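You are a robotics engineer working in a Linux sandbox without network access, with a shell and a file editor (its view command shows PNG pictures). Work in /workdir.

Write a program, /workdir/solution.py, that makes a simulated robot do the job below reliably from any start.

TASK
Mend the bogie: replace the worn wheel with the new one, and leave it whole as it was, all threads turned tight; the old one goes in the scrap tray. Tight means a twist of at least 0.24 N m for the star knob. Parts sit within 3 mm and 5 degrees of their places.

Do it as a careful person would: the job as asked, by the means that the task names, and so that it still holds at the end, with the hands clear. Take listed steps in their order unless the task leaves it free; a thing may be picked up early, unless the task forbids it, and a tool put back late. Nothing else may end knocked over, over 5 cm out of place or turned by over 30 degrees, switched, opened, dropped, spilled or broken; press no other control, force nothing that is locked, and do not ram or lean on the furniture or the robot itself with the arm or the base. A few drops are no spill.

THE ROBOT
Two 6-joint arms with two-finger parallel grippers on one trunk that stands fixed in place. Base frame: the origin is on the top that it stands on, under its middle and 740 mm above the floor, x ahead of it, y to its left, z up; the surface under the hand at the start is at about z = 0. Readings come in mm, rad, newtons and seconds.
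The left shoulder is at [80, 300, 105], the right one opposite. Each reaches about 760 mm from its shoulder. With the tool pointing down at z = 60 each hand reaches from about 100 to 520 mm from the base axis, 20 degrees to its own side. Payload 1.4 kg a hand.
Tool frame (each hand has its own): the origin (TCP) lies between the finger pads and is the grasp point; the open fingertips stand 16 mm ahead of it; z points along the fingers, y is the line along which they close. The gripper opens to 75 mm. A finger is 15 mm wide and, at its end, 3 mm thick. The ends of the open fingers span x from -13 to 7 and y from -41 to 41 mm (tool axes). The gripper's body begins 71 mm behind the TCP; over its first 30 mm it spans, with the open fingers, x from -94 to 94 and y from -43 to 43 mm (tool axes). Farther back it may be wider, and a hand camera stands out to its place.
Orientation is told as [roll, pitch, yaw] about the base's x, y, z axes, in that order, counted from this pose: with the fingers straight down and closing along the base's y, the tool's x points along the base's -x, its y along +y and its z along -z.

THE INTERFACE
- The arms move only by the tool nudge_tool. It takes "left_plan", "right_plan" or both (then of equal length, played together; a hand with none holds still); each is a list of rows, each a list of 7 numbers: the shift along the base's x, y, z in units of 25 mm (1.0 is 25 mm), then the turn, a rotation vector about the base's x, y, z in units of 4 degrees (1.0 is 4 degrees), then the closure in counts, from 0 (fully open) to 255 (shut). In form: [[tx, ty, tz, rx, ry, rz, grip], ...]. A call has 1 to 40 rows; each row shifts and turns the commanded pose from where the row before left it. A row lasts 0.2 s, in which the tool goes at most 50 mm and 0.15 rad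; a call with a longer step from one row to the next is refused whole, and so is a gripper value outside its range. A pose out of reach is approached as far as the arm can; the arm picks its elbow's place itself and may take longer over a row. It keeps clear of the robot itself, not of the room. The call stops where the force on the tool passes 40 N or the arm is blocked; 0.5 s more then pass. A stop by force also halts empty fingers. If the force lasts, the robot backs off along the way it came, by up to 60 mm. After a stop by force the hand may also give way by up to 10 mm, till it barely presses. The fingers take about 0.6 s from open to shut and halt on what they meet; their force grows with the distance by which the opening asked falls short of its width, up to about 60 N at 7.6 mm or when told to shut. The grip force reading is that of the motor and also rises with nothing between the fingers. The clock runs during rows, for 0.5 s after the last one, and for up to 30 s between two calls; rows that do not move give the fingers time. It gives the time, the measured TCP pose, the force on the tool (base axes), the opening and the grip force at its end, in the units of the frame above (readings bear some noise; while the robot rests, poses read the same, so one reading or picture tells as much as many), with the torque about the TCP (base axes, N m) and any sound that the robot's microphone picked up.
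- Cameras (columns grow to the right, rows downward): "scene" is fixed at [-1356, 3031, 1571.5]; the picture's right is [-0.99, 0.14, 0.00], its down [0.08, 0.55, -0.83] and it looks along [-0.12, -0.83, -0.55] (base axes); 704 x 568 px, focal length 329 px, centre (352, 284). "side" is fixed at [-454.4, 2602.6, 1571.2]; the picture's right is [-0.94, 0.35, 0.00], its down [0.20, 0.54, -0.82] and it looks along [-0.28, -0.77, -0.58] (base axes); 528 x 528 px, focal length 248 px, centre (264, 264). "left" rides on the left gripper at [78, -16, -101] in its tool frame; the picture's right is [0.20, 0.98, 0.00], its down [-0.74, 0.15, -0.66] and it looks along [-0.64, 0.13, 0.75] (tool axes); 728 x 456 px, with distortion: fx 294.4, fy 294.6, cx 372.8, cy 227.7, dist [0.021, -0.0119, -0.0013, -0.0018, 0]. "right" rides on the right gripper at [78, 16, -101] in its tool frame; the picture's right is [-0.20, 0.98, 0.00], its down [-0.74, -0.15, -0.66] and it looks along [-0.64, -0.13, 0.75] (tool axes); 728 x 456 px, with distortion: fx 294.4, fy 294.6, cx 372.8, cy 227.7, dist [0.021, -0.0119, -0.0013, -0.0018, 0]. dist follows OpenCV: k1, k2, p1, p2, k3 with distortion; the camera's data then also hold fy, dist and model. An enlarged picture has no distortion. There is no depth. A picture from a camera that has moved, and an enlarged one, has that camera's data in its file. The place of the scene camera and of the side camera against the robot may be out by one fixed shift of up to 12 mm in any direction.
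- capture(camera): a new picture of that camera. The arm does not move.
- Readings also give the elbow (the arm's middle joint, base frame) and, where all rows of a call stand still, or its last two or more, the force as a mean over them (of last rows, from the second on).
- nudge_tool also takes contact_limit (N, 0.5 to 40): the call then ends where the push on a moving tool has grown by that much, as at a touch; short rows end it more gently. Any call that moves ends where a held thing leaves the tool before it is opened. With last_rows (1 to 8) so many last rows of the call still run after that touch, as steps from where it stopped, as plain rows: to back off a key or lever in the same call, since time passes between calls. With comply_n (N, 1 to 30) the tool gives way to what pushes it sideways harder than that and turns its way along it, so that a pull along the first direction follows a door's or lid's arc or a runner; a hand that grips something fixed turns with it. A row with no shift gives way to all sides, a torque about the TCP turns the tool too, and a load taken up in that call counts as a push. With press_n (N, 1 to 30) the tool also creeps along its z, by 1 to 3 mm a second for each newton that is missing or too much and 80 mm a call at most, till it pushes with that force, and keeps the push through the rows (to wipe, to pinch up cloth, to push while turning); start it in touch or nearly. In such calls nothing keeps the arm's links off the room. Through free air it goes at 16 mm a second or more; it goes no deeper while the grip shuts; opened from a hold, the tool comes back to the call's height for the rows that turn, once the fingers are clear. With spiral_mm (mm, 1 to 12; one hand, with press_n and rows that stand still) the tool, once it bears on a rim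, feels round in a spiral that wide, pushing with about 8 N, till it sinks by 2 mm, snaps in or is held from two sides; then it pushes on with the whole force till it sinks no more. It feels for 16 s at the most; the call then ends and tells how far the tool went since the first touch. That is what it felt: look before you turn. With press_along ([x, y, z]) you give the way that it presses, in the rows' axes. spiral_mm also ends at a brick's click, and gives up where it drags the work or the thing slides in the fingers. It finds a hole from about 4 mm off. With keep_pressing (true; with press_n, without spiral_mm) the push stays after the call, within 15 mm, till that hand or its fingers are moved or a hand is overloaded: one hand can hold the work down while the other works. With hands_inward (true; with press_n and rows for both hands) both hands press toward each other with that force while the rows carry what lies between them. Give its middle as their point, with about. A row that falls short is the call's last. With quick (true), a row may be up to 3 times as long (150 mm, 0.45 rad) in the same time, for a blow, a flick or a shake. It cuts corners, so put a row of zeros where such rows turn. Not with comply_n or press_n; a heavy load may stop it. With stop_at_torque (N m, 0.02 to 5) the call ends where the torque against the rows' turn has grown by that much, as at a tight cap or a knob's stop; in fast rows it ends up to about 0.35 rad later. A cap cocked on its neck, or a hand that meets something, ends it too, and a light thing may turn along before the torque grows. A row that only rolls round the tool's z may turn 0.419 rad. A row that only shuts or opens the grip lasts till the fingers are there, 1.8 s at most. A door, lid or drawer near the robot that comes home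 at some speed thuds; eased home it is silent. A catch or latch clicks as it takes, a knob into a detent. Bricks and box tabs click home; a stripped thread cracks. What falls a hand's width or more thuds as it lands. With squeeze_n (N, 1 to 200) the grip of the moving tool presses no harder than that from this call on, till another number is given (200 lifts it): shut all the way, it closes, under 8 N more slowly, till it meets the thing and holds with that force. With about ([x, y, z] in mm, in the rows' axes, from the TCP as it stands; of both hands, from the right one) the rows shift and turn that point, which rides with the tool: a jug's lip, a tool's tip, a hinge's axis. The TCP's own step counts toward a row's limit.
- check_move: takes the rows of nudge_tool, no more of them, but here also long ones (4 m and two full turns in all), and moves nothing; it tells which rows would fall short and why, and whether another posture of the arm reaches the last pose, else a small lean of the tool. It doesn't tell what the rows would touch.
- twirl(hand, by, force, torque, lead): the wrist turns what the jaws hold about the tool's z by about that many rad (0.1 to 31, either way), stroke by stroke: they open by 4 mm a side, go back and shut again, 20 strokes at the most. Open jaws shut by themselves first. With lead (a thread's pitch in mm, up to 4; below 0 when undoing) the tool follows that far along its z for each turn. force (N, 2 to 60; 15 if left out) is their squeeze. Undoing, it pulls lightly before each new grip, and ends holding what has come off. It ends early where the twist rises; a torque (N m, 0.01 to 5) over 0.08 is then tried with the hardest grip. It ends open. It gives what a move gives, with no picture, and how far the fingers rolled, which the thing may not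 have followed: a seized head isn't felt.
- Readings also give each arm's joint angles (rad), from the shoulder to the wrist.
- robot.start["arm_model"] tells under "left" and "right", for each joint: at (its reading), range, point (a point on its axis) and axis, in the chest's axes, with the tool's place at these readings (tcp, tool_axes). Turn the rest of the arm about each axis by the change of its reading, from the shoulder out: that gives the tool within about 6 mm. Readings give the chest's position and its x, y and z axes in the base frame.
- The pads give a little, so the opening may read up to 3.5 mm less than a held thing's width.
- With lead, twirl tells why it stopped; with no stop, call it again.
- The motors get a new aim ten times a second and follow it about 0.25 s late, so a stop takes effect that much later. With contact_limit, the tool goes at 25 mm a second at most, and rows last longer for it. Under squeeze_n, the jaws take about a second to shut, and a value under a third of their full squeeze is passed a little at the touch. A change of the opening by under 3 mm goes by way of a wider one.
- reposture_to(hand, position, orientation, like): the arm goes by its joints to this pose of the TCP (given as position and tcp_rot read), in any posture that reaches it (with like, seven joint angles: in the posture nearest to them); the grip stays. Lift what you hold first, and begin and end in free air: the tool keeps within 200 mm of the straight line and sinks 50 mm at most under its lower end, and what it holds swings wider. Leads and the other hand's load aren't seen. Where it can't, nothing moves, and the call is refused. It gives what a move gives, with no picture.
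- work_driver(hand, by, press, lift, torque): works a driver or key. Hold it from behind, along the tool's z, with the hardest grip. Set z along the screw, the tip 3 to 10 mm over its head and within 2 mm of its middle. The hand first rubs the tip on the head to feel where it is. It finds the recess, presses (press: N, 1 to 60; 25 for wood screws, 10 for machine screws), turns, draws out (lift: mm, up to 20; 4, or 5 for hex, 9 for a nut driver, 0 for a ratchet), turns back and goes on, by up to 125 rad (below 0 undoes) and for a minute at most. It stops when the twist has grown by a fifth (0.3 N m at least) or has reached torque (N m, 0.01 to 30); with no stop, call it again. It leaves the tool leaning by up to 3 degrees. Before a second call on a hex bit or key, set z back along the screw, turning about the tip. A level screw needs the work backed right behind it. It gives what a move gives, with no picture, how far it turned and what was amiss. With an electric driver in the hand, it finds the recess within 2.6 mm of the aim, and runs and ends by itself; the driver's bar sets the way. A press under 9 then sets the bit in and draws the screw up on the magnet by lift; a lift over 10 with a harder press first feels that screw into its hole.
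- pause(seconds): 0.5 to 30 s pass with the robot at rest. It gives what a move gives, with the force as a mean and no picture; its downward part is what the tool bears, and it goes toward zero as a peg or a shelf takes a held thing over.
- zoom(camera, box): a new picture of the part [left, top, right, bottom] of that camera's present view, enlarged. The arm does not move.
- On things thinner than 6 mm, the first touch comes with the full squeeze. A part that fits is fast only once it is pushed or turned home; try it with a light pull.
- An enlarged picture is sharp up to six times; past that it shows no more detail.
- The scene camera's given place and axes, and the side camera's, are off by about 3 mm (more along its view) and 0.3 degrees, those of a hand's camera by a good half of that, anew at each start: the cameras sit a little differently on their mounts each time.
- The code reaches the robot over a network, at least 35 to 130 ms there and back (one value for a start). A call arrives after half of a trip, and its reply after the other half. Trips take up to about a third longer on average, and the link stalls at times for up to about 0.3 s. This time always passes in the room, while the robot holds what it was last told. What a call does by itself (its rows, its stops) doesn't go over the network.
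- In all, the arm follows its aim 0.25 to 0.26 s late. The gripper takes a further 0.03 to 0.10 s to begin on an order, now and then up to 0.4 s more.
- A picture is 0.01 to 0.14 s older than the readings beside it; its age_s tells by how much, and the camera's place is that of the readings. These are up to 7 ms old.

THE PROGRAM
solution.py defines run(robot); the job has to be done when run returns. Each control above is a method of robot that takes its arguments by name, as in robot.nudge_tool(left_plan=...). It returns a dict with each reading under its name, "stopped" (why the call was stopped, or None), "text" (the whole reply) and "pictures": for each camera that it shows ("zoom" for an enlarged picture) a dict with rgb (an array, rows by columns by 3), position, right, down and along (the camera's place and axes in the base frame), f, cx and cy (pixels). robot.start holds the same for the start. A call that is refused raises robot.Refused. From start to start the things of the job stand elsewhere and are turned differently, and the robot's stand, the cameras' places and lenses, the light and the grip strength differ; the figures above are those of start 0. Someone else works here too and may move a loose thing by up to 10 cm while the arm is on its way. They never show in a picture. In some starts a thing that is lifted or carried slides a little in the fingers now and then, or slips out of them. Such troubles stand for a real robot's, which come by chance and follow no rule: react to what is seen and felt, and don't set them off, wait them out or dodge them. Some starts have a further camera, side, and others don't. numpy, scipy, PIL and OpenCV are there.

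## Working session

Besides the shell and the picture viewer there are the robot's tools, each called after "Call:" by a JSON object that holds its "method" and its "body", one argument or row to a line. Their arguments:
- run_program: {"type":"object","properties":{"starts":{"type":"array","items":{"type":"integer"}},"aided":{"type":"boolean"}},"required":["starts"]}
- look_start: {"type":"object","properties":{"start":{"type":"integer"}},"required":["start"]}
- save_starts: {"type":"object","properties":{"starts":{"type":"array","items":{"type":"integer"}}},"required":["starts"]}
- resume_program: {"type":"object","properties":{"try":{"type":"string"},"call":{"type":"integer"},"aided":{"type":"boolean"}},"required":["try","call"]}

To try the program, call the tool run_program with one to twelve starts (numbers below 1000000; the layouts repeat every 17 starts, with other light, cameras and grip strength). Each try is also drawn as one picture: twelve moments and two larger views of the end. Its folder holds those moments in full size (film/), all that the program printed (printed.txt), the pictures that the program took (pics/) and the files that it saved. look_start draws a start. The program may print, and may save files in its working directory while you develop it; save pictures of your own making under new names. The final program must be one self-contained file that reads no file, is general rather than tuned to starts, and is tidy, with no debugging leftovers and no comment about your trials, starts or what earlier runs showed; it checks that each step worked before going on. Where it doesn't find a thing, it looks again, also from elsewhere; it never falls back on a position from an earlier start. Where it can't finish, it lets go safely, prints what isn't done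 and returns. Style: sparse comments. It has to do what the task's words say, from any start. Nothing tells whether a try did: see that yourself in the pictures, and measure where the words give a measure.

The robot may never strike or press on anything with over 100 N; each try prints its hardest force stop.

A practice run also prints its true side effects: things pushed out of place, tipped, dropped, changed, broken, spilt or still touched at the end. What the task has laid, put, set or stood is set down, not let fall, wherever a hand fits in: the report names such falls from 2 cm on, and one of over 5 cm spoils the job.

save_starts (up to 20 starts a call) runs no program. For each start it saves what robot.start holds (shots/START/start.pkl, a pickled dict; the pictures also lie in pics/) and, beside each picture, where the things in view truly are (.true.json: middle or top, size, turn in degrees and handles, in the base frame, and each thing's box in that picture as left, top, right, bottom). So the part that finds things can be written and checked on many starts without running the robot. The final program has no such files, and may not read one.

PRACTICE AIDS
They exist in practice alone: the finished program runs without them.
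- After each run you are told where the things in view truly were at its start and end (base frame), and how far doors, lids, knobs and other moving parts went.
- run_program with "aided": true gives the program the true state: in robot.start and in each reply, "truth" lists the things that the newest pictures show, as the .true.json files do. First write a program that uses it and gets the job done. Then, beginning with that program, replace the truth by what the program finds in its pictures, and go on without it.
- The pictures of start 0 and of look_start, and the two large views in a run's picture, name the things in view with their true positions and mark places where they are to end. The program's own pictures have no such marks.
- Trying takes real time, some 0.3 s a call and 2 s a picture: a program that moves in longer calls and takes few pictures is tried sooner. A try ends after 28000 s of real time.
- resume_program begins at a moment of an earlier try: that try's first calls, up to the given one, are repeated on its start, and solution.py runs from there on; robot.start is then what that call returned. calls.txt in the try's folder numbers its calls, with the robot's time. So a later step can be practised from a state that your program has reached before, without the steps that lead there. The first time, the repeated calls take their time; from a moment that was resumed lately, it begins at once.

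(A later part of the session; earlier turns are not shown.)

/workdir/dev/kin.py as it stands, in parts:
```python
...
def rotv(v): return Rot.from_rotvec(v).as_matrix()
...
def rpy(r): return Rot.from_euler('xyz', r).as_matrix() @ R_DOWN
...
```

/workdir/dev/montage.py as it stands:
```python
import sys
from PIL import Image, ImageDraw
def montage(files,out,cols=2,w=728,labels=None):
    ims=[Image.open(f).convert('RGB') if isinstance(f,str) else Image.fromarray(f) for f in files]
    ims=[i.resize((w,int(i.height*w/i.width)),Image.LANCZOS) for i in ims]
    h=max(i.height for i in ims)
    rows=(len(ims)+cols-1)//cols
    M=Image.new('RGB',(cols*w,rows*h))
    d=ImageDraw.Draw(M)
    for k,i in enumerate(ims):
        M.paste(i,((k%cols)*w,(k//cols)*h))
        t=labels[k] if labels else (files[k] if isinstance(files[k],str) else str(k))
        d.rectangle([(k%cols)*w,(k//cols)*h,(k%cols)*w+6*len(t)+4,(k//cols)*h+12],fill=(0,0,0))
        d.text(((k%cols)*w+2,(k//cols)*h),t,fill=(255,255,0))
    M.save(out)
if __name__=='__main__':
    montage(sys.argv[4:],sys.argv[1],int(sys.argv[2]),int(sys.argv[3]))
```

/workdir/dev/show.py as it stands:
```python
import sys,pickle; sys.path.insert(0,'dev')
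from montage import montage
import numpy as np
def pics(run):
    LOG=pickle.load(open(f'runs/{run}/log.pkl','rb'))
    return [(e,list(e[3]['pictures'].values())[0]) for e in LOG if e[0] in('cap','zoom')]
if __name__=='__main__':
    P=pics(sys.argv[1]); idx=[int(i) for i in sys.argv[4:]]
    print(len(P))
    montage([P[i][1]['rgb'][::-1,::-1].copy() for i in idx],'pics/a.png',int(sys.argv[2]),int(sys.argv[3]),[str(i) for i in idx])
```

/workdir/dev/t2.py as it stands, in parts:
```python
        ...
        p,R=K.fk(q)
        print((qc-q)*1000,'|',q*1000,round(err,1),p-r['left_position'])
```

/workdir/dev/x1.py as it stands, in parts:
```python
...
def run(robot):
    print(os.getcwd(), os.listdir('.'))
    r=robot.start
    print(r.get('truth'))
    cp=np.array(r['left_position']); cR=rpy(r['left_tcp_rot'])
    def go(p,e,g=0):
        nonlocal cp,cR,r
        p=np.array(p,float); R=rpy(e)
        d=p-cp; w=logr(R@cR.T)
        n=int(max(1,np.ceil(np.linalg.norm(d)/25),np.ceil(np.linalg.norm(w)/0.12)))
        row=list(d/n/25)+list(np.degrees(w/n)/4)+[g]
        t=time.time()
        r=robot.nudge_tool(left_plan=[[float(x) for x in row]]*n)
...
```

View /workdir/pics/a.png

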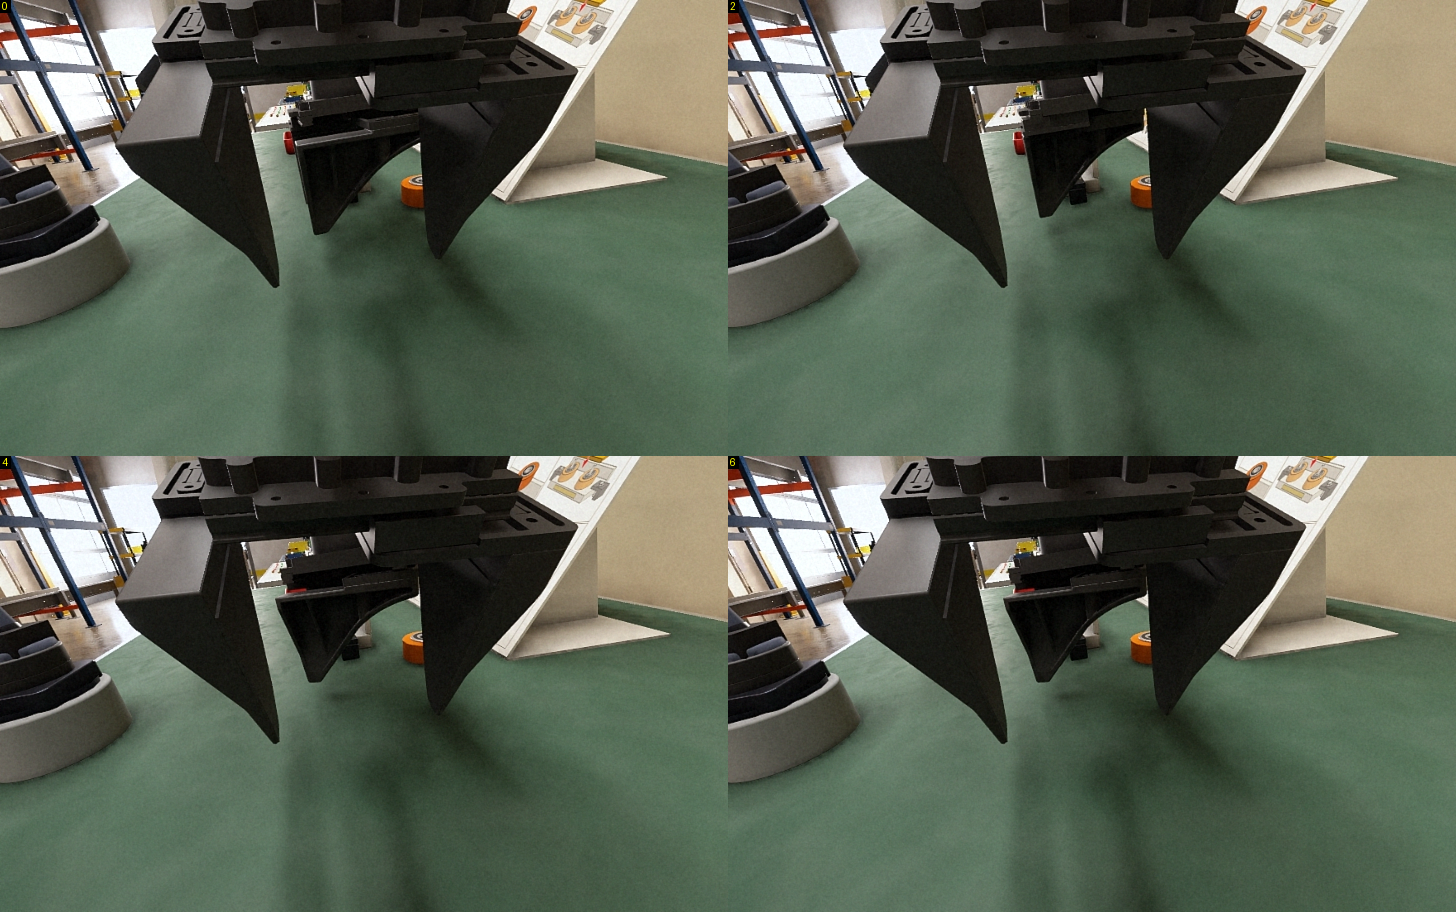

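```bash
cd /workdir; cat > dev/t3.py <<'E'
import sys; sys.path.insert(0,'dev')
from show import *; from kin import *
import cv2
P=pics('005_start0')
e,p=P[3]; r=e[2]
R=rpy(r['left_tcp_rot']); t=np.array(r['left_position'])
s=8
xs=np.arange(30,-80,-1/s); zs=np.arange(-70,25,1/s)
X,Z=np.meshgrid(xs,zs)
W=np.stack([X,0*X-3,Z],-1)@R.T+t
C=(W-p['position'])@np.array([p['right'],p['down'],p['along']]).T
u=(C[...,0]/C[...,2]*p['f']+p['cx']).astype('f4'); v=(C[...,1]/C[...,2]*p['f']+p['cy']).astype('f4')
im=cv2.remap(p['rgb'],u,v,cv2.INTER_CUBIC)
im=(255*(im/255.)**0.55).astype('u1')
for x in range(30,-80,-10):
    cv2.line(im,((30-x)*s,0),((30-x)*s,2000),(255,255,0),1); cv2.putText(im,str(x),((30-x)*s+2,12),0,.4,(255,255,255))
for z in range(-70,25,10):
    cv2.line(im,(0,(z+70)*s),(2000,(z+70)*s),(255,255,0),1); cv2.putText(im,str(z),(2,(z+70)*s+12),0,.4,(255,255,255))
cv2.imwrite('pics/a.png',im[...,::-1])
E
python3 dev/t3.py
```

```text
(no output)
```

View /workdir/pics/a.png

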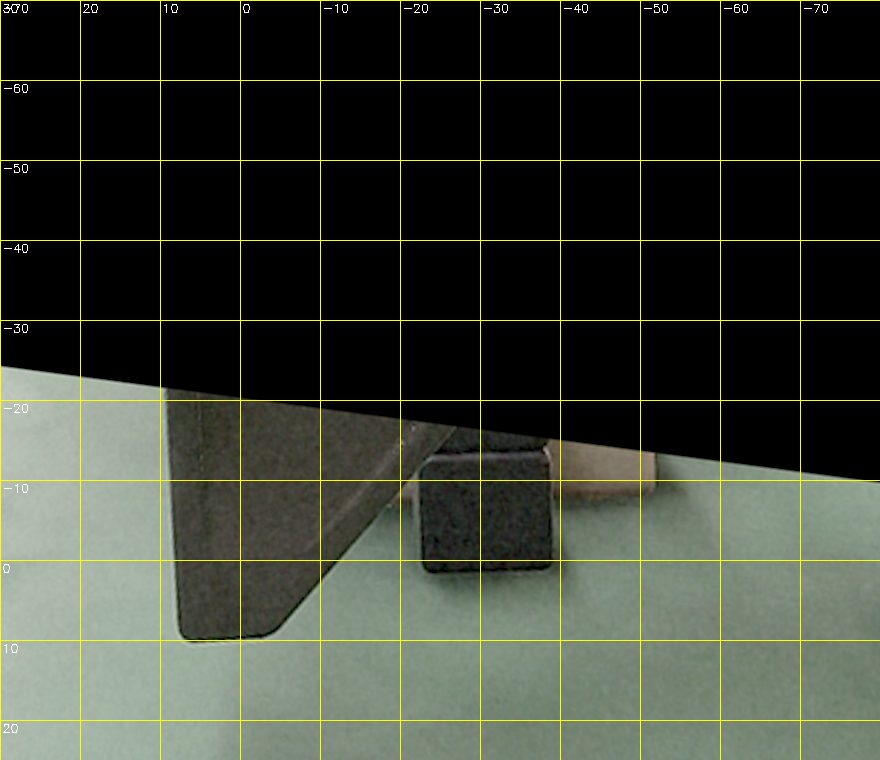

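```bash
cd /workdir
cat > dev/t4.py <<'E'
import sys; sys.path.insert(0,'dev')
from show import *; from kin import *
import cv2
P=pics('003_start0')
ims=[]
for i in (11,20):
    im=P[i][1]['rgb'].copy()
    im=cv2.resize(im,None,fx=1.5,fy=1.5,interpolation=cv2.INTER_CUBIC)
    ims.append(im)
cv2.imwrite('pics/a.png',np.vstack(ims)[...,::-1])
E
python3 dev/t4.py
```

```text
(no output)
```

View /workdir/pics/a.png

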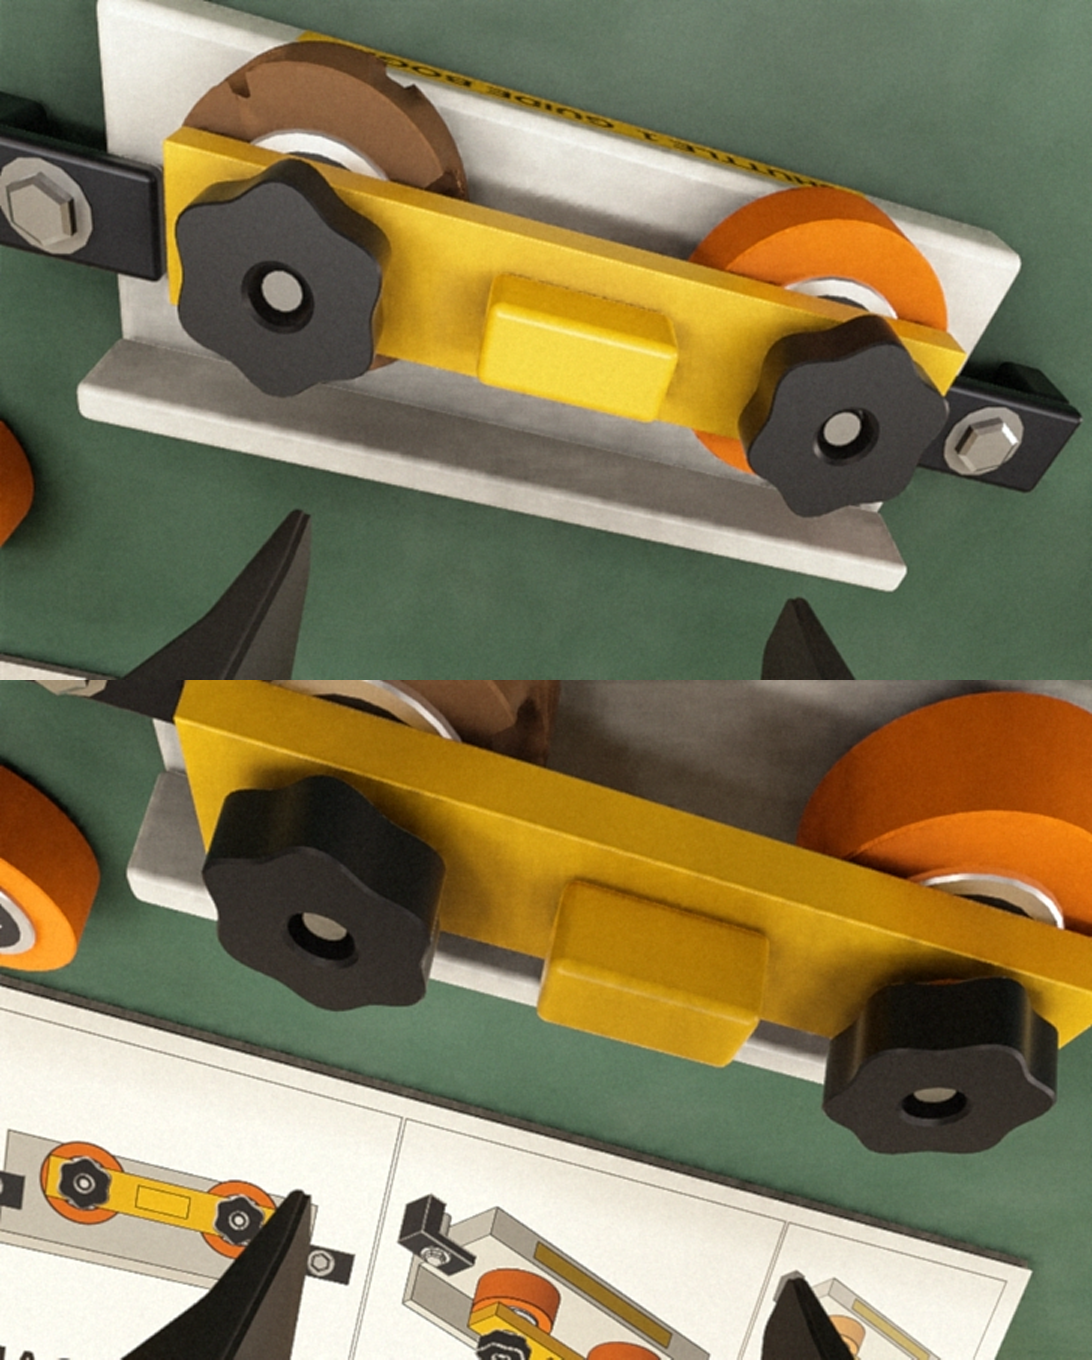

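```bash
cd /workdir; cat > dev/t5.py <<'E'
import sys; sys.path.insert(0,'dev')
from show import *; from kin import *
import cv2
from scipy.optimize import least_squares
np.set_printoptions(precision=1,suppress=True)
P=pics('003_start0')
B=np.eye(4);B[:3,:3]=rotv([0,0,-np.pi/2]);B[:3,3]=[259,200,0]
def pnp(i,pts):
    p=P[i][1]
    T=np.eye(4);T[:3,:3]=np.array([p['right'],p['down'],p['along']]).T;T[:3,3]=p['position']
    T=np.linalg.inv(B)@T
    uv=np.array([a for a,b in pts])/1.5; X=np.array([b for a,b in pts],float)
    def f(x):
        c=(X-T[:3,3]-x[:3])@(rotv(x[3:])@T[:3,:3])
        return np.r_[(c[:,:2]/c[:,2:]*p['f']+[p['cx'],p['cy']]-uv).ravel(),x[:3]/10,x[3:]/.05]
    s=least_squares(f,np.zeros(6)); print(s.x[:3],np.degrees(s.x[3:]),s.fun[:-6])
    o=T[:3,3]+s.x[:3]; R=rotv(s.x[3:])@T[:3,:3]
    def ray(u,v): return o,R@np.array([(u/1.5-p['cx'])/p['f'],(v/1.5-p['cy'])/p['f'],1])
    return ray
r1=pnp(11,[((282,297),(48,0,79)),((848,438),(-48,0,79)),((165,141),(70,-13,62)),((172,303),(70,13,62)),((966,353),(-70,-13,62)),((190,127),(70,-13,52))])
r2=pnp(20,[((322,261),(48,0,79)),((936,421),(-48,0,79)),((175,37),(70,-13,62)),((203,172),(70,13,62))])
def at(r,k,v): o,d=r; return o+d*(v-o[k])/d[k]
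def tri(a,b):
    t=np.linalg.lstsq(np.c_[a[1],-b[1]],b[0]-a[0],rcond=None)[0]; return a[0]+a[1]*t[0], b[0]+b[1]*t[1]
print('wall top back',tri(r1(78,415),r2(128,215)))
print('wall top front',tri(r1(78,385),r2(128,190)))
print('wall foot',tri(r1(124,340),r2(163,93)))
print('base front bottom',at(r1(980,228),2,0),'top',at(r1(1022,258),2,20))
print('block',at(r1(485,305),2,78),at(r1(678,352),2,78),at(r1(660,425),2,78),at(r1(476,380),2,78))
print('clamp',[at(r1(*u),2,z) for u in((160,180),(162,282),(1082,412),(1032,492),(42,203),(980,441)) for z in (28,)])
print('stud',at(r1(283,291),1,0),at(r1(841,428),1,0),at(r1(263,291),2,76),at(r1(303,291),2,76))
print('hole',at(r1(249,297),2,79),at(r1(315,297),2,79))
E
python3 dev/t5.py
cat > dev/t6.py <<'E'
import sys; sys.path.insert(0,'dev')
from show import *; from kin import *
import cv2
np.set_printoptions(precision=1,suppress=True,linewidth=200)
P=pics('005_start0')
for i in (18,19,23,27):
    e,p=P[i]; r=e[2]; h=e[1]
    im=cv2.GaussianBlur(p['rgb'].astype('f4'),(0,0),1)
    m=(im[...,1]<im[...,0]*1.12+3).astype('u1')
    c=max(cv2.findContours(m,cv2.RETR_EXTERNAL,cv2.CHAIN_APPROX_NONE)[0],key=cv2.contourArea)
    a=cv2.approxPolyDP(c,1.5,True)[:,0]+.5
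    R=rpy(r[h+'_tcp_rot']); t=np.array(r[h+'_position'])
    o=R.T@(p['position']-t); Rc=R.T@np.array([p['right'],p['down'],p['along']]).T
    w=r[h+'_width']; print(h,w,o,np.round(Rc,4).tolist())
    for u in a:
        if min(u)<2 or u[0]>726 or u[1]>im.shape[0]-2: continue
        d=Rc@np.array([(u[0]-p['cx'])/p['f'],(u[1]-p['cy'])/p['f'],1])
        A=o+d*(6-o[0])/d[0]
        y=np.sign(A[1])*w/2
        print('   ',u,'x=6:',A-[0,y,0],' inner:',o+d*(y-o[1])/d[1])
E
python3 dev/t6.py
```

```text
[ 6.4 -5.2 -3. ] [ 2.1 -0.5  2.8] [ 0.  -0.1 -1.1 -1.5  1.6 -0.6  0.6  1.3  1.   1.3 -2.1 -0.3]
[ 12.4 -10.7  -8.9] [ 6.6 -1.5  3.1] [ 2.   0.5 -1.2  0.1 -3.1 -2.2  2.8  2.1]
wall top back (array([92.2, 44.2, 53.1]), array([91.6, 44.3, 53. ]))
wall top front (array([91.9, 38. , 52.3]), array([90.4, 38.3, 51.9]))
wall foot (array([89.6, 35.9, 33.2]), array([88.1, 36.2, 32.8]))
base front bottom [-91.2 -22.8   0. ] top [-93.2 -22.8  20. ]
block [17.1 -6.1 78. ] [-15.   -6.4  78. ] [-16.3   6.4  78. ] [16.1  6.3 78. ]
clamp [array([82.5,  3.9, 28. ]), array([82.9, 23.8, 28. ]), array([-121.9,    2. ,   28. ]), array([-123.3,   23.3,   28. ]), array([105.4,  13.9,  28. ]), array([-103.3,   14.2,   28. ])]
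stud [48.4  0.  76.7] [-47.7   0.   76.2] [51.6  1.  76. ] [45.4 -0.5 76. ]
hole [53.   1.3 79. ] [43.  -1.2 79. ]
right 75.0 [  77.5   17.1 -100.4] [[-0.2039, -0.7381, -0.6432], [0.9789, -0.1531, -0.1348], [0.001, -0.6571, 0.7538]]
    [702.5 228.5] x=6: [  6.   58.3 -38.7]  inner: [ 59.   37.5 -84.4]
    [619.5 334.5] x=6: [  6.   21.2 -66.2]  inner: [ 42.4  37.5 -83.6]
    [620.5 338.5] x=6: [  6.   20.9 -67.2]  inner: [ 42.2  37.5 -84. ]
    [662.5 336.5] x=6: [  6.   29.  -67.6]  inner: [ 48.   37.5 -86.8]
    [667.5 342.5] x=6: [  6.   29.1 -69. ]  inner: [ 48.   37.5 -87.4]
    [673.5 344.5] x=6: [  6.   29.8 -69.5]  inner: [ 48.5  37.5 -87.8]
    [680.5 342.5] x=6: [  6.   31.4 -69.2]  inner: [ 49.3  37.5 -88.1]
    [680.5 338.5] x=6: [  6.   32.  -68.4]  inner: [ 49.6  37.5 -87.9]
    [684.5 340.5] x=6: [  6.   32.4 -68.9]  inner: [ 49.9  37.5 -88.2]
    [682.5 337.5] x=6: [  6.   32.5 -68.2]  inner: [ 49.9  37.5 -88. ]
    [685.5 334.5] x=6: [  6.   33.5 -67.6]  inner: [ 50.4  37.5 -88. ]
    [692.5 334.5] x=6: [  6.   34.7 -67.8]  inner: [ 51.   37.5 -88.3]
    [696.5 338.5] x=6: [  6.   34.8 -68.7]  inner: [ 51.1  37.5 -88.7]
    [693.5 340.5] x=6: [  6.  34. -69.]  inner: [ 50.7  37.5 -88.6]
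    [686.5 339.5] x=6: [  6.   32.9 -68.7]  inner: [ 50.1  37.5 -88.2]
    [686.5 342.5] x=6: [  6.   32.4 -69.3]  inner: [ 49.9  37.5 -88.4]
    [691.5 344.5] x=6: [  6.   33.  -69.8]  inner: [ 50.2  37.5 -88.7]
    [693.5 340.5] x=6: [  6.  34. -69.]  inner: [ 50.7  37.5 -88.6]
    [698.5 340.5] x=6: [  6.   34.8 -69.1]  inner: [ 51.1  37.5 -88.8]
    [702.5 344.5] x=6: [  6.   34.9 -70. ]  inner: [ 51.1  37.5 -89.2]
    [706.5 343.5] x=6: [  6.   35.7 -69.9]  inner: [ 51.5  37.5 -89.3]
    [718.5 353.5] x=6: [  6.   36.2 -72.1]  inner: [ 51.8  37.5 -90.2]
    [717.5 355.5] x=6: [  6.   35.8 -72.4]  inner: [ 51.5  37.5 -90.2]
    [582.5 368.5] x=6: [  6.   10.2 -72.8]  inner: [ 29.9  37.5 -82. ]
    [582.5 364.5] x=6: [  6.   10.6 -72. ]  inner: [ 30.5  37.5 -81.7]
    [612.5 313.5] x=6: [  6.   22.7 -61.1]  inner: [ 43.6  37.5 -81.8]
    [613.5 309.5] x=6: [  6.   23.5 -60.1]  inner: [ 44.2  37.5 -81.6]
    [592.5 282.5] x=6: [  6.   23.1 -51.9]  inner: [ 43.9  37.5 -77.6]
    [487.5 206.5] x=6: [  6.    7.1 -14.7]  inner: [ 24.4  37.5 -36.8]
    [477.5 197.5] x=6: [ 6.   5.2 -8.5]  inner: [ 20.4  37.5 -27.1]
    [456.5 170.5] x=6: [ 6.   1.8 12.7]  inner: [11.8 37.5  3.6]
    [449.5 169.5] x=6: [ 6.  -0.9 14.5]  inner: [ 2.8 37.5 19.7]
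    [448.5 181.5] x=6: [ 6.  -3.   5.4]  inner: [-6.5 37.5 23.9]
    [454.5 224.5] x=6: [  6.   -6.1 -21.7]  inner: [-24.5  37.5  11.9]
    [473.5 301.5] x=6: [  6.   -7.6 -53.4]  inner: [-36.   37.5 -25.9]
    [472.5 306.5] x=6: [  6.   -8.2 -54.9]  inner: [-41.9  37.5 -24.5]
    [483.5 345.5] x=6: [  6.   -8.3 -65.8]  inner: [-43.1  37.5 -42. ]
    [486.5 368.5] x=6: [  6.   -9.1 -71.1]  inner: [-51.7  37.5 -47.5]
    [479.5 371.5] x=6: [  6.  -10.8 -71.6]  inner: [-74.2  37.5 -39.4]
    [372.5 380.5] x=6: [  6.  -35.5 -71.6]  inner: [ 175.    37.5 -139.6]
    [358.5 351.5] x=6: [  6.   35.9 -64.2]  inner: [-131.1  -37.5    5.2]
    [354.5 347.5] x=6: [  6.   34.7 -63. ]  inner: [-119.3  -37.5    2.5]
    [346.5 345.5] x=6: [  6.   32.5 -62.2]  inner: [-99.5 -37.5  -5.9]
    [312.5 347.5] x=6: [  6.   23.  -61.8]  inner: [-46.2 -37.5 -33.7]
    [307.5 345.5] x=6: [  6.   21.5 -61.1]  inner: [-40.4 -37.5 -35.6]
    [301.5 225.5] x=6: [ 6.   9.5 -8.1]  inner: [ -9.  -37.5  11.2]
    [299.5 213.5] x=6: [6.  6.9 0.5]  inner: [ -4.3 -37.5  15. ]
    [293.5 199.5] x=6: [ 6.   1.5 12.5]  inner: [  4.  -37.5  15.7]
    [285.5 199.5] x=6: [ 6.  -2.8 13.7]  inner: [  9.5 -37.5   8.1]
    [260.5 238.5] x=6: [  6.   -7.5 -12.3]  inner: [ 14.6 -37.5 -23. ]
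    [220.5 281.5] x=6: [  6.  -16.6 -33. ]  inner: [ 22.7 -37.5 -48.8]
    [217.5 280.5] x=6: [  6.  -18.1 -32.3]  inner: [ 23.8 -37.5 -49.3]
    [ 81.5 107.5] x=6: [   6.  -477.3  421.3]  inner: [ 70.2 -37.5 -46.9]
    [23.5 30.5] x=6: [    6.    896.  -1016.1]  inner: [  76.    37.5 -120.8]
right 75.0 [  77.6   17.1 -100.4] [[-0.204, -0.7382, -0.6431], [0.9789, -0.1532, -0.1348], [0.001, -0.657, 0.7538]]
    [127.5 202.5] x=6: [ 6.   0.4 14.8]  inner: [  5.5 -37.5  15.6]
    [112.5 202.5] x=6: [ 6.  -2.3 15.6]  inner: [  8.9 -37.5  10.9]
    [104.5 211.5] x=6: [ 6.  -3.1 13.4]  inner: [  9.9 -37.5   7.2]
    [ 41.5 312.5] x=6: [ 6.  -6.9 -9.3]  inner: [ 14.  -37.5 -19.5]
    [168.5 441.5] x=6: [  6.   16.4 -35.9]  inner: [-24.8 -37.5  -8.3]
    [165.5 420.5] x=6: [  6.   15.4 -32.7]  inner: [-22.3 -37.5  -6. ]
    [163.5 370.5] x=6: [  6.   13.7 -24.4]  inner: [-17.9 -37.5   1. ]
    [152.5 257.5] x=6: [ 6.   7.6 -0.8]  inner: [ -5.6 -37.5  15.3]
    [147.5 241.5] x=6: [6.  6.  3.3]  inner: [ -2.9 -37.5  16.2]
right 31.1 [  77.3   16.5 -100.5] [[-0.203, -0.7392, -0.6422], [0.9792, -0.1524, -0.1342], [0.0014, -0.656, 0.7547]]
    [455.5 145.5] x=6: [ 6.  -1.3 14.2]  inner: [ 47.5  15.6 -52.6]
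    [463.5 210.5] x=6: [ 6.  -1.3 -2.3]  inner: [ 48.5  15.6 -60.8]
    [469.5 235.5] x=6: [ 6.  -1.  -7.9]  inner: [ 43.3  15.6 -56.3]
    [477.5 291.5] x=6: [  6.   -0.9 -19.1]  inner: [ 42.3  15.6 -60.5]
    [482.5 309.5] x=6: [  6.   -0.6 -22.4]  inner: [ 35.6  15.6 -54.8]
    [483.5 326.5] x=6: [  6.   -0.8 -25.3]  inner: [ 39.3  15.6 -60.4]
    [721.5 437.5] x=6: [  6.   20.1 -45.2]  inner: [  80.7   15.6 -103.1]
    [528.5 245.5] x=6: [  6.    6.1 -11.9]  inner: [  89.9   15.6 -116.1]
    [474.5 143.5] x=6: [ 6.   1.5 13.9]  inner: [ 183.1   15.6 -270. ]
    [464.5 140.5] x=6: [ 6.   0.1 15.2]  inner: [-7.4 15.6 36.8]
right 0.0 [  77.5   16.3 -100.3] [[-0.204, -0.7385, -0.6426], [0.979, -0.1529, -0.135], [0.0013, -0.6567, 0.7541]]
    [537.5 439.5] x=6: [  6.   18.3 -42.4]  inner: [ 661.7    0.  -573.5]
    [529.5 432.5] x=6: [  6.   17.7 -41.4]  inner: [ 952.    0. -821.]
    [402.5 266.5] x=6: [  6.    5.4 -11.8]  inner: [-29.1   0.   31.6]
    [369.5 165.5] x=6: [ 6.   1.  13.2]  inner: [ 1.4  0.  20.5]
    [364.5 160.5] x=6: [ 6.   0.2 14.8]  inner: [ 5.1  0.  16.3]
    [359.5 159.5] x=6: [ 6.  -0.6 15.3]  inner: [ 8.4  0.  11.4]
    [347.5 160.5] x=6: [ 6.  -2.4 15.6]  inner: [15.3  0.   0.6]
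    [343.5 166.5] x=6: [ 6.  -3.  14.1]  inner: [17.2  0.  -3.8]
    [313.5 256.5] x=6: [ 6.  -6.6 -6.7]  inner: [ 26.6   0.  -33.7]
    [300.5 286.5] x=6: [  6.   -8.  -12.6]  inner: [ 29.6   0.  -41.5]
```

```bash
cd /workdir; mkdir -p src; cat > src/a_base.py <<'E'
"""Replace the worn wheel of the shuttle bogie."""
import cv2
import numpy as np
from scipy.spatial import ConvexHull
from scipy.spatial.transform import Rotation

UP = np.array([0.0, 0.0, 1.0])
FINGERS_DOWN = np.diag([-1.0, 1.0, -1.0])


class Failed(Exception):
    """A step that could not be done."""


def rot(vector):
    return Rotation.from_rotvec(vector).as_matrix()


def unrot(matrix):
    return Rotation.from_matrix(matrix).as_rotvec()


def pose(position=(0, 0, 0), axes=None):
    T = np.eye(4)
    T[:3, 3] = position
    if axes is not None:
        T[:3, :3] = axes
    return T


def flat(x, y, z=0.0, yaw=0.0):
    return pose((x, y, z), rot(UP * yaw))


def inv(T):
    return pose(-T[:3, :3].T @ T[:3, 3], T[:3, :3].T)


def apply(T, points):
    return np.asarray(points, float) @ T[:3, :3].T + T[:3, 3]


def shifted(T, shift, turn=(0, 0, 0)):
    return pose(T[:3, 3] + shift, rot(turn) @ T[:3, :3])


def between(A, B):
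    """The shift and turn that lead from pose A to pose B."""
    return np.r_[B[:3, 3] - A[:3, 3], unrot(B[:3, :3] @ A[:3, :3].T)]


def yaw_of(T):
    return np.arctan2(-T[0, 1], T[1, 1])


def tilt_of(T):
    return np.arccos(np.clip(T[2, 2], -1, 1))


def wrap(angle, period=2 * np.pi):
    return (angle + period / 2) % period - period / 2


def norm(v):
    return np.linalg.norm(v, axis=-1)


def unit(v):
    return v / (norm(v)[..., None] + 1e-12)


E
cat > src/b_vision.py <<'E'
# ---------------------------------------------------------------- pictures

MAT, GREY, BLACK, YELLOW, ORANGE, BROWN, RED = range(7)
# Mean and spread of log(r/g), log(b/g) and log brightness, with the mat as the white balance.
COLOURS = np.array([
    [[-0.30, -0.22, 0.0], [0.10, 0.10, 0.6]],
    [[0.05, -0.04, 0.6], [0.07, 0.09, 0.35]],
    [[0.04, -0.02, -0.7], [0.08, 0.10, 0.45]],
    [[0.24, -1.30, 0.7], [0.10, 0.40, 0.4]],
    [[0.70, -1.20, 0.6], [0.17, 0.40, 0.4]],
    [[0.42, -0.40, 0.1], [0.12, 0.15, 0.4]],
    [[1.40, -0.10, 0.5], [0.45, 0.20, 0.4]]], np.float32)


class View:
    """A picture without distortion, with its camera's pose and each pixel's colour classes."""

    def __init__(self, picture):
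        self.f, self.centre = picture["f"], np.array([picture["cx"], picture["cy"]]) - 0.5
        axes = np.array([picture["right"], picture["down"], picture["along"]]).T
        self.camera = pose(picture["position"], Rotation.from_matrix(axes).as_matrix())
        rgb = np.ascontiguousarray(picture["rgb"], np.float32)
        if "dist" in picture:
            K = np.array([[self.f, 0, self.centre[0]], [0, self.f, self.centre[1]], [0, 0, 1]])
            lens = K.copy()
            lens[1, 1] = picture["fy"]
            maps = cv2.initUndistortRectifyMap(lens, np.array(picture["dist"], float), None, K,
                                               rgb.shape[1::-1], cv2.CV_32FC1)
            rgb = cv2.remap(rgb, *maps, cv2.INTER_LINEAR, borderMode=cv2.BORDER_REPLICATE)
        self.size = np.array(rgb.shape[1::-1])
        self.rgb = cv2.GaussianBlur(rgb, (0, 0), 0.7)
        log = np.log(cv2.GaussianBlur(rgb, (0, 0), 1.0) + 10)
        tone = np.dstack([log[..., 0] - log[..., 1], log[..., 2] - log[..., 1], log.max(2)])
        green = (tone[..., 0] + tone[..., 1] < -0.22) & (tone[..., 0] < -0.04)
        if green.sum() > 1000:
            tone += COLOURS[MAT, 0] - np.median(tone[green], axis=0)
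        else:
            tone[..., 2] -= 4.7
        self.tone = tone
        odds = np.dstack([(1 + (((tone - mean) / spread) ** 2).sum(2) / 8) ** -5.5 / spread.prod()
                          for mean, spread in COLOURS])
        self.classes = odds / (odds.sum(2, keepdims=True) + 1e-20)

    def project(self, points):
        c = apply(inv(self.camera), points)
        return c[..., :2] / np.maximum(c[..., 2:], 1e-3) * self.f + self.centre

    def rays(self, pixels):
        xy = (np.asarray(pixels, float) - self.centre) / self.f
        return unit(np.concatenate([xy, np.ones_like(xy[..., :1])], -1) @ self.camera[:3, :3].T)

    def at_height(self, pixels, z):
        rays, eye = self.rays(pixels), self.camera[:3, 3]
        return eye + rays * (z - eye[2]) / np.minimum(rays[..., 2:], -1e-3)

    def shows(self, pixels, margin=0):
        return np.all((pixels >= margin) & (pixels <= self.size - 1 - margin), axis=-1)

    def chance(self, pixels, colour):
        uv = np.clip(np.rint(pixels), 0, self.size - 1).astype(int)
        return self.classes[uv[..., 1], uv[..., 0], colour]

    def sample(self, pixels):
        return cv2.remap(self.rgb, pixels.astype(np.float32), None, cv2.INTER_LINEAR,
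                         borderMode=cv2.BORDER_REPLICATE)


# ---------------------------------------------------------------- shapes

class Solid:
    """A convex piece. Each row of edges is a point, its tangent and the radius of the rounding."""

    def __init__(self, colour, corners, edges, slack=0.3):
        self.colour, self.edges, self.slack = colour, np.vstack(edges), slack
        self.corners = np.array(corners, float)
        self.planes = np.unique(ConvexHull(self.corners).equations.round(4), axis=0)

    def hit(self, eye, rays, shrink=0.0):
        """How far each ray goes before it enters, and whether it does so through an end face."""
        speed = rays @ self.planes[:, :3].T + 1e-12
        reach = -(self.planes[:, :3] @ eye + self.planes[:, 3] + shrink) / speed
        entries = np.where(speed < 0, reach, -np.inf)
        enter, leave = entries.max(1), np.where(speed > 0, reach, np.inf).min(1)
        end_face = np.abs(self.planes[entries.argmax(1), 2]) > 0.95
        return np.where((enter < leave) & (enter > 0), enter, np.inf), end_face


def line(a, b, radius=0.0, step=2.0):
    a, b = np.array(a, float), np.array(b, float)
    n = max(1, int(norm(b - a) / step))
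    points = a + (np.arange(n)[:, None] + 0.5) / n * (b - a)
    return np.vstack([np.c_[points, np.tile(np.r_[unit(b - a), r], (n, 1))] for r in {radius, -radius}])


def loop(points):
    tangents = unit(np.roll(points, -1, 0) - np.roll(points, 1, 0))
    return np.c_[points, tangents, np.zeros(len(points))]


def circle(radius, z, n, x=0.0, y=0.0):
    a = np.arange(n) * 2 * np.pi / n
    return np.c_[x + radius * np.cos(a), y + radius * np.sin(a), np.full(n, float(z))]


def box(colour, xs, ys, zs, radius=0.0):
    low, high = np.array([xs, ys, zs], float).T
    picks = np.array(list(np.ndindex(2, 2, 2)), bool)
    inner = np.where(picks, high - radius, low + radius)
    edges = [line(inner[i], inner[i | bit], radius) for i in range(8) for bit in (1, 2, 4) if not i & bit]
    return Solid(colour, np.where(picks, high, low), edges, 0.3 + 0.45 * radius)


def disc(colour, radius, z0, z1, x=0.0, y=0.0):
    n = int(16 + 2.5 * radius)
    edges = [loop(circle(radius, z1, n, x, y))]
    if abs(z1 - z0) > 0.7:
        edges += [loop(circle(radius, z0, n, x, y)), line((x, y, z0), (x, y, z1), radius, 1.5)]
    return Solid(colour, np.vstack([circle(radius, z, 24, x, y) for z in (z0, z1)]), edges)


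class Body:
    """Solids that move together."""

    def __init__(self, solids, place):
        self.solids, self.pose = solids, place

    @property
    def xy(self):
        return self.pose[:2, 3]

    def corners(self):
        return apply(self.pose, np.vstack([s.corners for s in self.solids]))


# ---------------------------------------------------------------- matching shapes to pictures

def cast(bodies, eye, rays, shrunk=False):
    """For each ray: distance, colour, end face or not, and index of the first body met."""
    n = len(rays)
    depth, colour, face, owner = np.full(n, np.inf), np.full(n, MAT), np.zeros(n, bool), np.full(n, -1)
    for index, body in enumerate(bodies):
        origin, local = apply(inv(body.pose), eye), rays @ body.pose[:3, :3]
        for solid in body.solids:
            d, end_face = solid.hit(origin, local, solid.slack if shrunk else 0.0)
            near = d < depth
            depth[near], colour[near], face[near], owner[near] = d[near], solid.colour, end_face[near], index
    return depth, colour, face, owner


def outline(view, body, others):
    """The body's visible edge points, their normals across the line of sight, and the colours either side."""
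    eye, bodies = view.camera[:3, 3], [body] + list(others)
    edges = np.vstack([s.edges for s in body.solids])
    slack = np.concatenate([np.full(len(s.edges), s.slack) for s in body.solids])
    own = np.concatenate([np.full(len(s.edges), s.colour) for s in body.solids])
    points = apply(body.pose, edges[:, :3])
    across = unit(np.cross(edges[:, 3:6] @ body.pose[:3, :3].T, points - eye))
    points = points + across * edges[:, 6:]
    keep = view.shows(view.project(points), 4)
    keep[keep] = cast(bodies, eye, unit(points[keep] - eye), True)[0] > norm(points[keep] - eye) - 0.3
    points, across, own = points[keep], across[keep], own[keep]
    step = across * (slack[keep, None] + 0.4)
    a, b = (cast(bodies, eye, unit(points + s * step - eye)) for s in (-1, 1))
    distance = norm(points - eye)
    keep = (a[1] != b[1]) | ((a[2] != b[2]) & (edges[keep, 6] == 0) & (a[3] == b[3]))
    keep &= ((a[3] == 0) & (a[1] == own)) | ((b[3] == 0) & (b[1] == own))
    for side in (a, b):
        keep &= ((side[3] == 0) & (side[1] == own)) | (side[0] > distance - 3)
    return points[keep], across[keep], a[1][keep], b[1][keep]


def match(view, points, across, before, after, reach):
    """Seeks each edge within reach pixels along its normal: pixels found, normals and weights."""
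    pixels = view.project(points)
    along = unit(view.project(points + 0.1 * np.cross(across, unit(points - view.camera[:3, 3]))) - pixels)
    normals = along[:, ::-1] * (1, -1)
    normals *= np.sign(((view.project(points + 0.1 * across) - pixels) * normals).sum(1))[:, None]
    step, side = max(0.5, reach / 20), 6
    half = int(round(reach / step))
    offsets = np.arange(-half - side, half + side + 1) * step
    track = pixels[:, None] + offsets[:, None] * normals[:, None]
    rgb = sum(view.sample(track + s * along[:, None]) for s in (-1.5, 0, 1.5)) / 3
    slope = np.gradient(rgb, axis=1) / min(step, 1.0)
    strength = norm(slope)
    pa, pb = view.chance(track, before[:, None]), view.chance(track, after[:, None])
    pa, pb = (np.where((c == MAT)[:, None], 0.6 * p + 0.4 * (1 - q), p)
              for c, p, q in ((before, pa, pb), (after, pb, pa)))
    inner = np.arange(side, side + 2 * half + 1)
    agree = (np.mean([pa[:, inner - k] for k in range(2, side + 1)], 0)
             * np.mean([pb[:, inner + k] for k in range(2, side + 1)], 0))
    score = np.sqrt(strength[:, inner]) * agree * np.exp(-0.5 * (offsets[inner] / reach) ** 2)
    rows = np.arange(len(points))
    best = score.argmax(1)
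    weights = np.clip(agree[rows, best] * 3, 0, 1) * (agree[rows, best] > 0.08)
    weights *= (before != after) | (reach < 4)
    best = best + side
    best += np.array([strength[rows, best + k] for k in range(-2, 3)]).argmax(0) - 2
    left, mid, right = (strength[rows, best + k] for k in (-1, 0, 1))
    fine = np.clip(0.5 * (right - left) / np.maximum(2 * mid - left - right, 1e-3), -1, 1)
    weights *= np.clip((mid - 3) / 10, 0, 1)
    return pixels + (offsets[best] + fine * step)[:, None] * normals, normals, weights


def track(view, body, others, spread, reaches=(16, 8, 4, 2.5)):
    """Moves the body onto its edges in the picture and gives the share of them that fit.

    spread is how far it may be off along and about its own axes, in mm and rad."""
    prior, share = body.pose, 0.0
    stiffness = np.diag(np.array(spread, float) ** -2)
    for reach in reaches:
        points, across, before, after = outline(view, body, others)
        if len(points) < 12:
            return 0.0
        found, normals, weights = match(view, points, across, before, after, reach)
        local = apply(inv(body.pose), points)
        for scale in np.geomspace(reach, max(0.5, reach / 6), 6):
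            pixels = view.project(apply(body.pose, local))
            miss = ((found - pixels) * normals).sum(1)
            slope = np.array([((view.project(apply(body.pose, local + 0.01 * e)) - pixels) * normals).sum(1)
                              for e in np.eye(3)]).T / 0.01
            J = np.c_[slope, np.cross(local, slope)]
            w = weights / (1 + (miss / scale) ** 2) ** 2 / (2 * scale) ** 2
            off = between(np.eye(4), inv(prior) @ body.pose)
            move = np.linalg.solve(J.T @ (J * w[:, None]) + stiffness, J.T @ (w * miss) - stiffness @ off)
            body.pose = body.pose @ pose(move[:3], rot(move[3:]))
        plain = before != after
        share = np.mean(((np.abs(miss) < max(1.2, reach / 3)) & (weights > 0.1))[plain]) if plain.any() else 0.0
        body.debug = (local, found, normals, weights, miss, before, after)
    return share


E
cat > dev/geo.py <<'E'
import sys,pickle; sys.path.insert(0,'dev')
exec(open('src/a_base.py').read()); exec(open('src/b_vision.py').read())
from show import pics
from montage import montage
np.set_printoptions(precision=2,suppress=True,linewidth=170)
G=dict(bx=90,by0=-22,by1=42,bz=20,wy=36,wz=54,wx=90,br=1.5,cx0=82,cx1=122,cy0=2,cy1=23,cz=28,cr=1.,wr=8,wcx=104,wcy=13,
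       wz0=26,wz1=50,wrad=26,ring=15,hx=16,hy=6.5,hr=1.5,kz0=67,kv=14.4,kr=17,kp=0.,hole=5,sr=3.,sz=76,lx=55,lz0=4,lz1=16,gz0=52,gz1=62,fx=112)
def wheel(g,c=ORANGE,x=0,z=25): return [disc(c,g['wrad'],g['wz0']-25+z,g['wz1']-25+z,x),disc(GREY,g['ring'],z,z+26,x)]
def knob(g,x):
    a=np.arange(72)*2*np.pi/72
    r=(g['kr']+g['kv'])/2+(g['kr']-g['kv'])/2*np.cos(6*a+np.pi)+g['kp']*(np.cos(12*a)-1)
    lo,hi=circle(r,g['kz0'],72,x),circle(r,79,72,x)
    return [Solid(BLACK,np.vstack([lo,hi]),[loop(lo),loop(hi)],1.0),disc(GREY,g['sr'],79,79.05,x)][:1]
def bogie(g):
    S=[box(GREY,(-g['bx'],g['bx']),(g['by0'],g['by1']),(0,g['bz']),g['br']),box(GREY,(-g['wx'],g['wx']),(g['wy'],g['by1']),(10,g['wz']),g['br'])]
    for s in(-1,1):
        S+=[box(BLACK,sorted((s*g['cx0'],s*g['cx1'])),(g['cy0'],g['cy1']),(g['bz'],g['cz']),g['cr']),
            box(BLACK,sorted((s*g['fx'],s*g['cx1'])),(g['cy0'],g['cy1']),(0,g['bz']+2),g['cr']),disc(GREY,g['wr'],g['cz']+.4,g['cz']+1,s*g['wcx'],g['wcy'])]
        S+=wheel(g,BROWN if s>0 else ORANGE,48*s)+knob(g,48*s)
    S+=[box(YELLOW,(-70,70),(-13,13),(g['gz0'],g['gz1'])),box(YELLOW,(-g['hx'],g['hx']),(-g['hy'],g['hy']),(58,78),g['hr']),
        box(YELLOW,(-g['lx'],g['lx']),(g['by0']-.2,g['by0']+1),(g['lz0'],g['lz1']))]
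    return S
def draw(v,bodies,s=1.5):
    im=cv2.resize(v.rgb.clip(0,255).astype('u1'),None,fx=s,fy=s,interpolation=cv2.INTER_CUBIC)
    for b in bodies:
        if not hasattr(b,'debug'): continue
        local,found,normals,w,miss=b.debug[:5]
        for p,m,ww in zip(v.project(apply(b.pose,local)),miss,w):
            q=tuple(int(x) for x in np.clip(((p+.5)*s-.5)*16,-1e6,1e6))
            cv2.circle(im,q,20,(0,0,255) if ww<.1 else (0,255,255) if abs(m)<1.2 else (255,0,255),-1,cv2.LINE_AA,4)
    return im[::-1,::-1].copy()
if __name__=='__main__':
    import time
    P=pics('003_start0'); B=flat(259,200,0,-np.pi/2); out=[]
    for i in (10,11,14,20,22,28):
        t=time.time(); v=View(P[i][1]); t1=time.time(); b=Body(bogie(G),B)
        k=v.f/294
        sh=track(v,b,[],[20,20,20,.1,.1,.1],(40*k,25*k,16*k,16,8,8,4,2.5))
        print(i,sh,between(B,b.pose)*[1,1,1,57.3,57.3,57.3],t1-t,time.time()-t1)
        out.append(draw(v,[b]))
    montage(out,'pics/a.png',2,850)
E
python3 dev/geo.py
```

```text
10 0.5546605293440736 [-3.24  4.93  2.49  0.04  2.77 -2.79] 0.13896393775939941 0.25223374366760254
11 0.41835518474374256 [-3.64  5.14  1.78  0.38  3.26 -2.74] 0.1044619083404541 0.2506062984466553
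14 0.4535666218034993 [-0.35  7.31  8.5   1.11  2.2  -2.42] 0.07953429222106934 0.2153613567352295
20 0.43513513513513513 [-4.12 11.24 -2.61  2.18  5.39 -2.9 ] 0.08225512504577637 0.14703011512756348
22 0.5763473053892215 [ 3.88 15.11 -4.12  4.27  1.78 -1.35] 0.0842752456665039 0.20150494575500488
28 0.5124153498871332 [ -8.26 -12.93  17.79  -1.33   2.85  -1.96] 0.07985401153564453 0.13306641578674316
```

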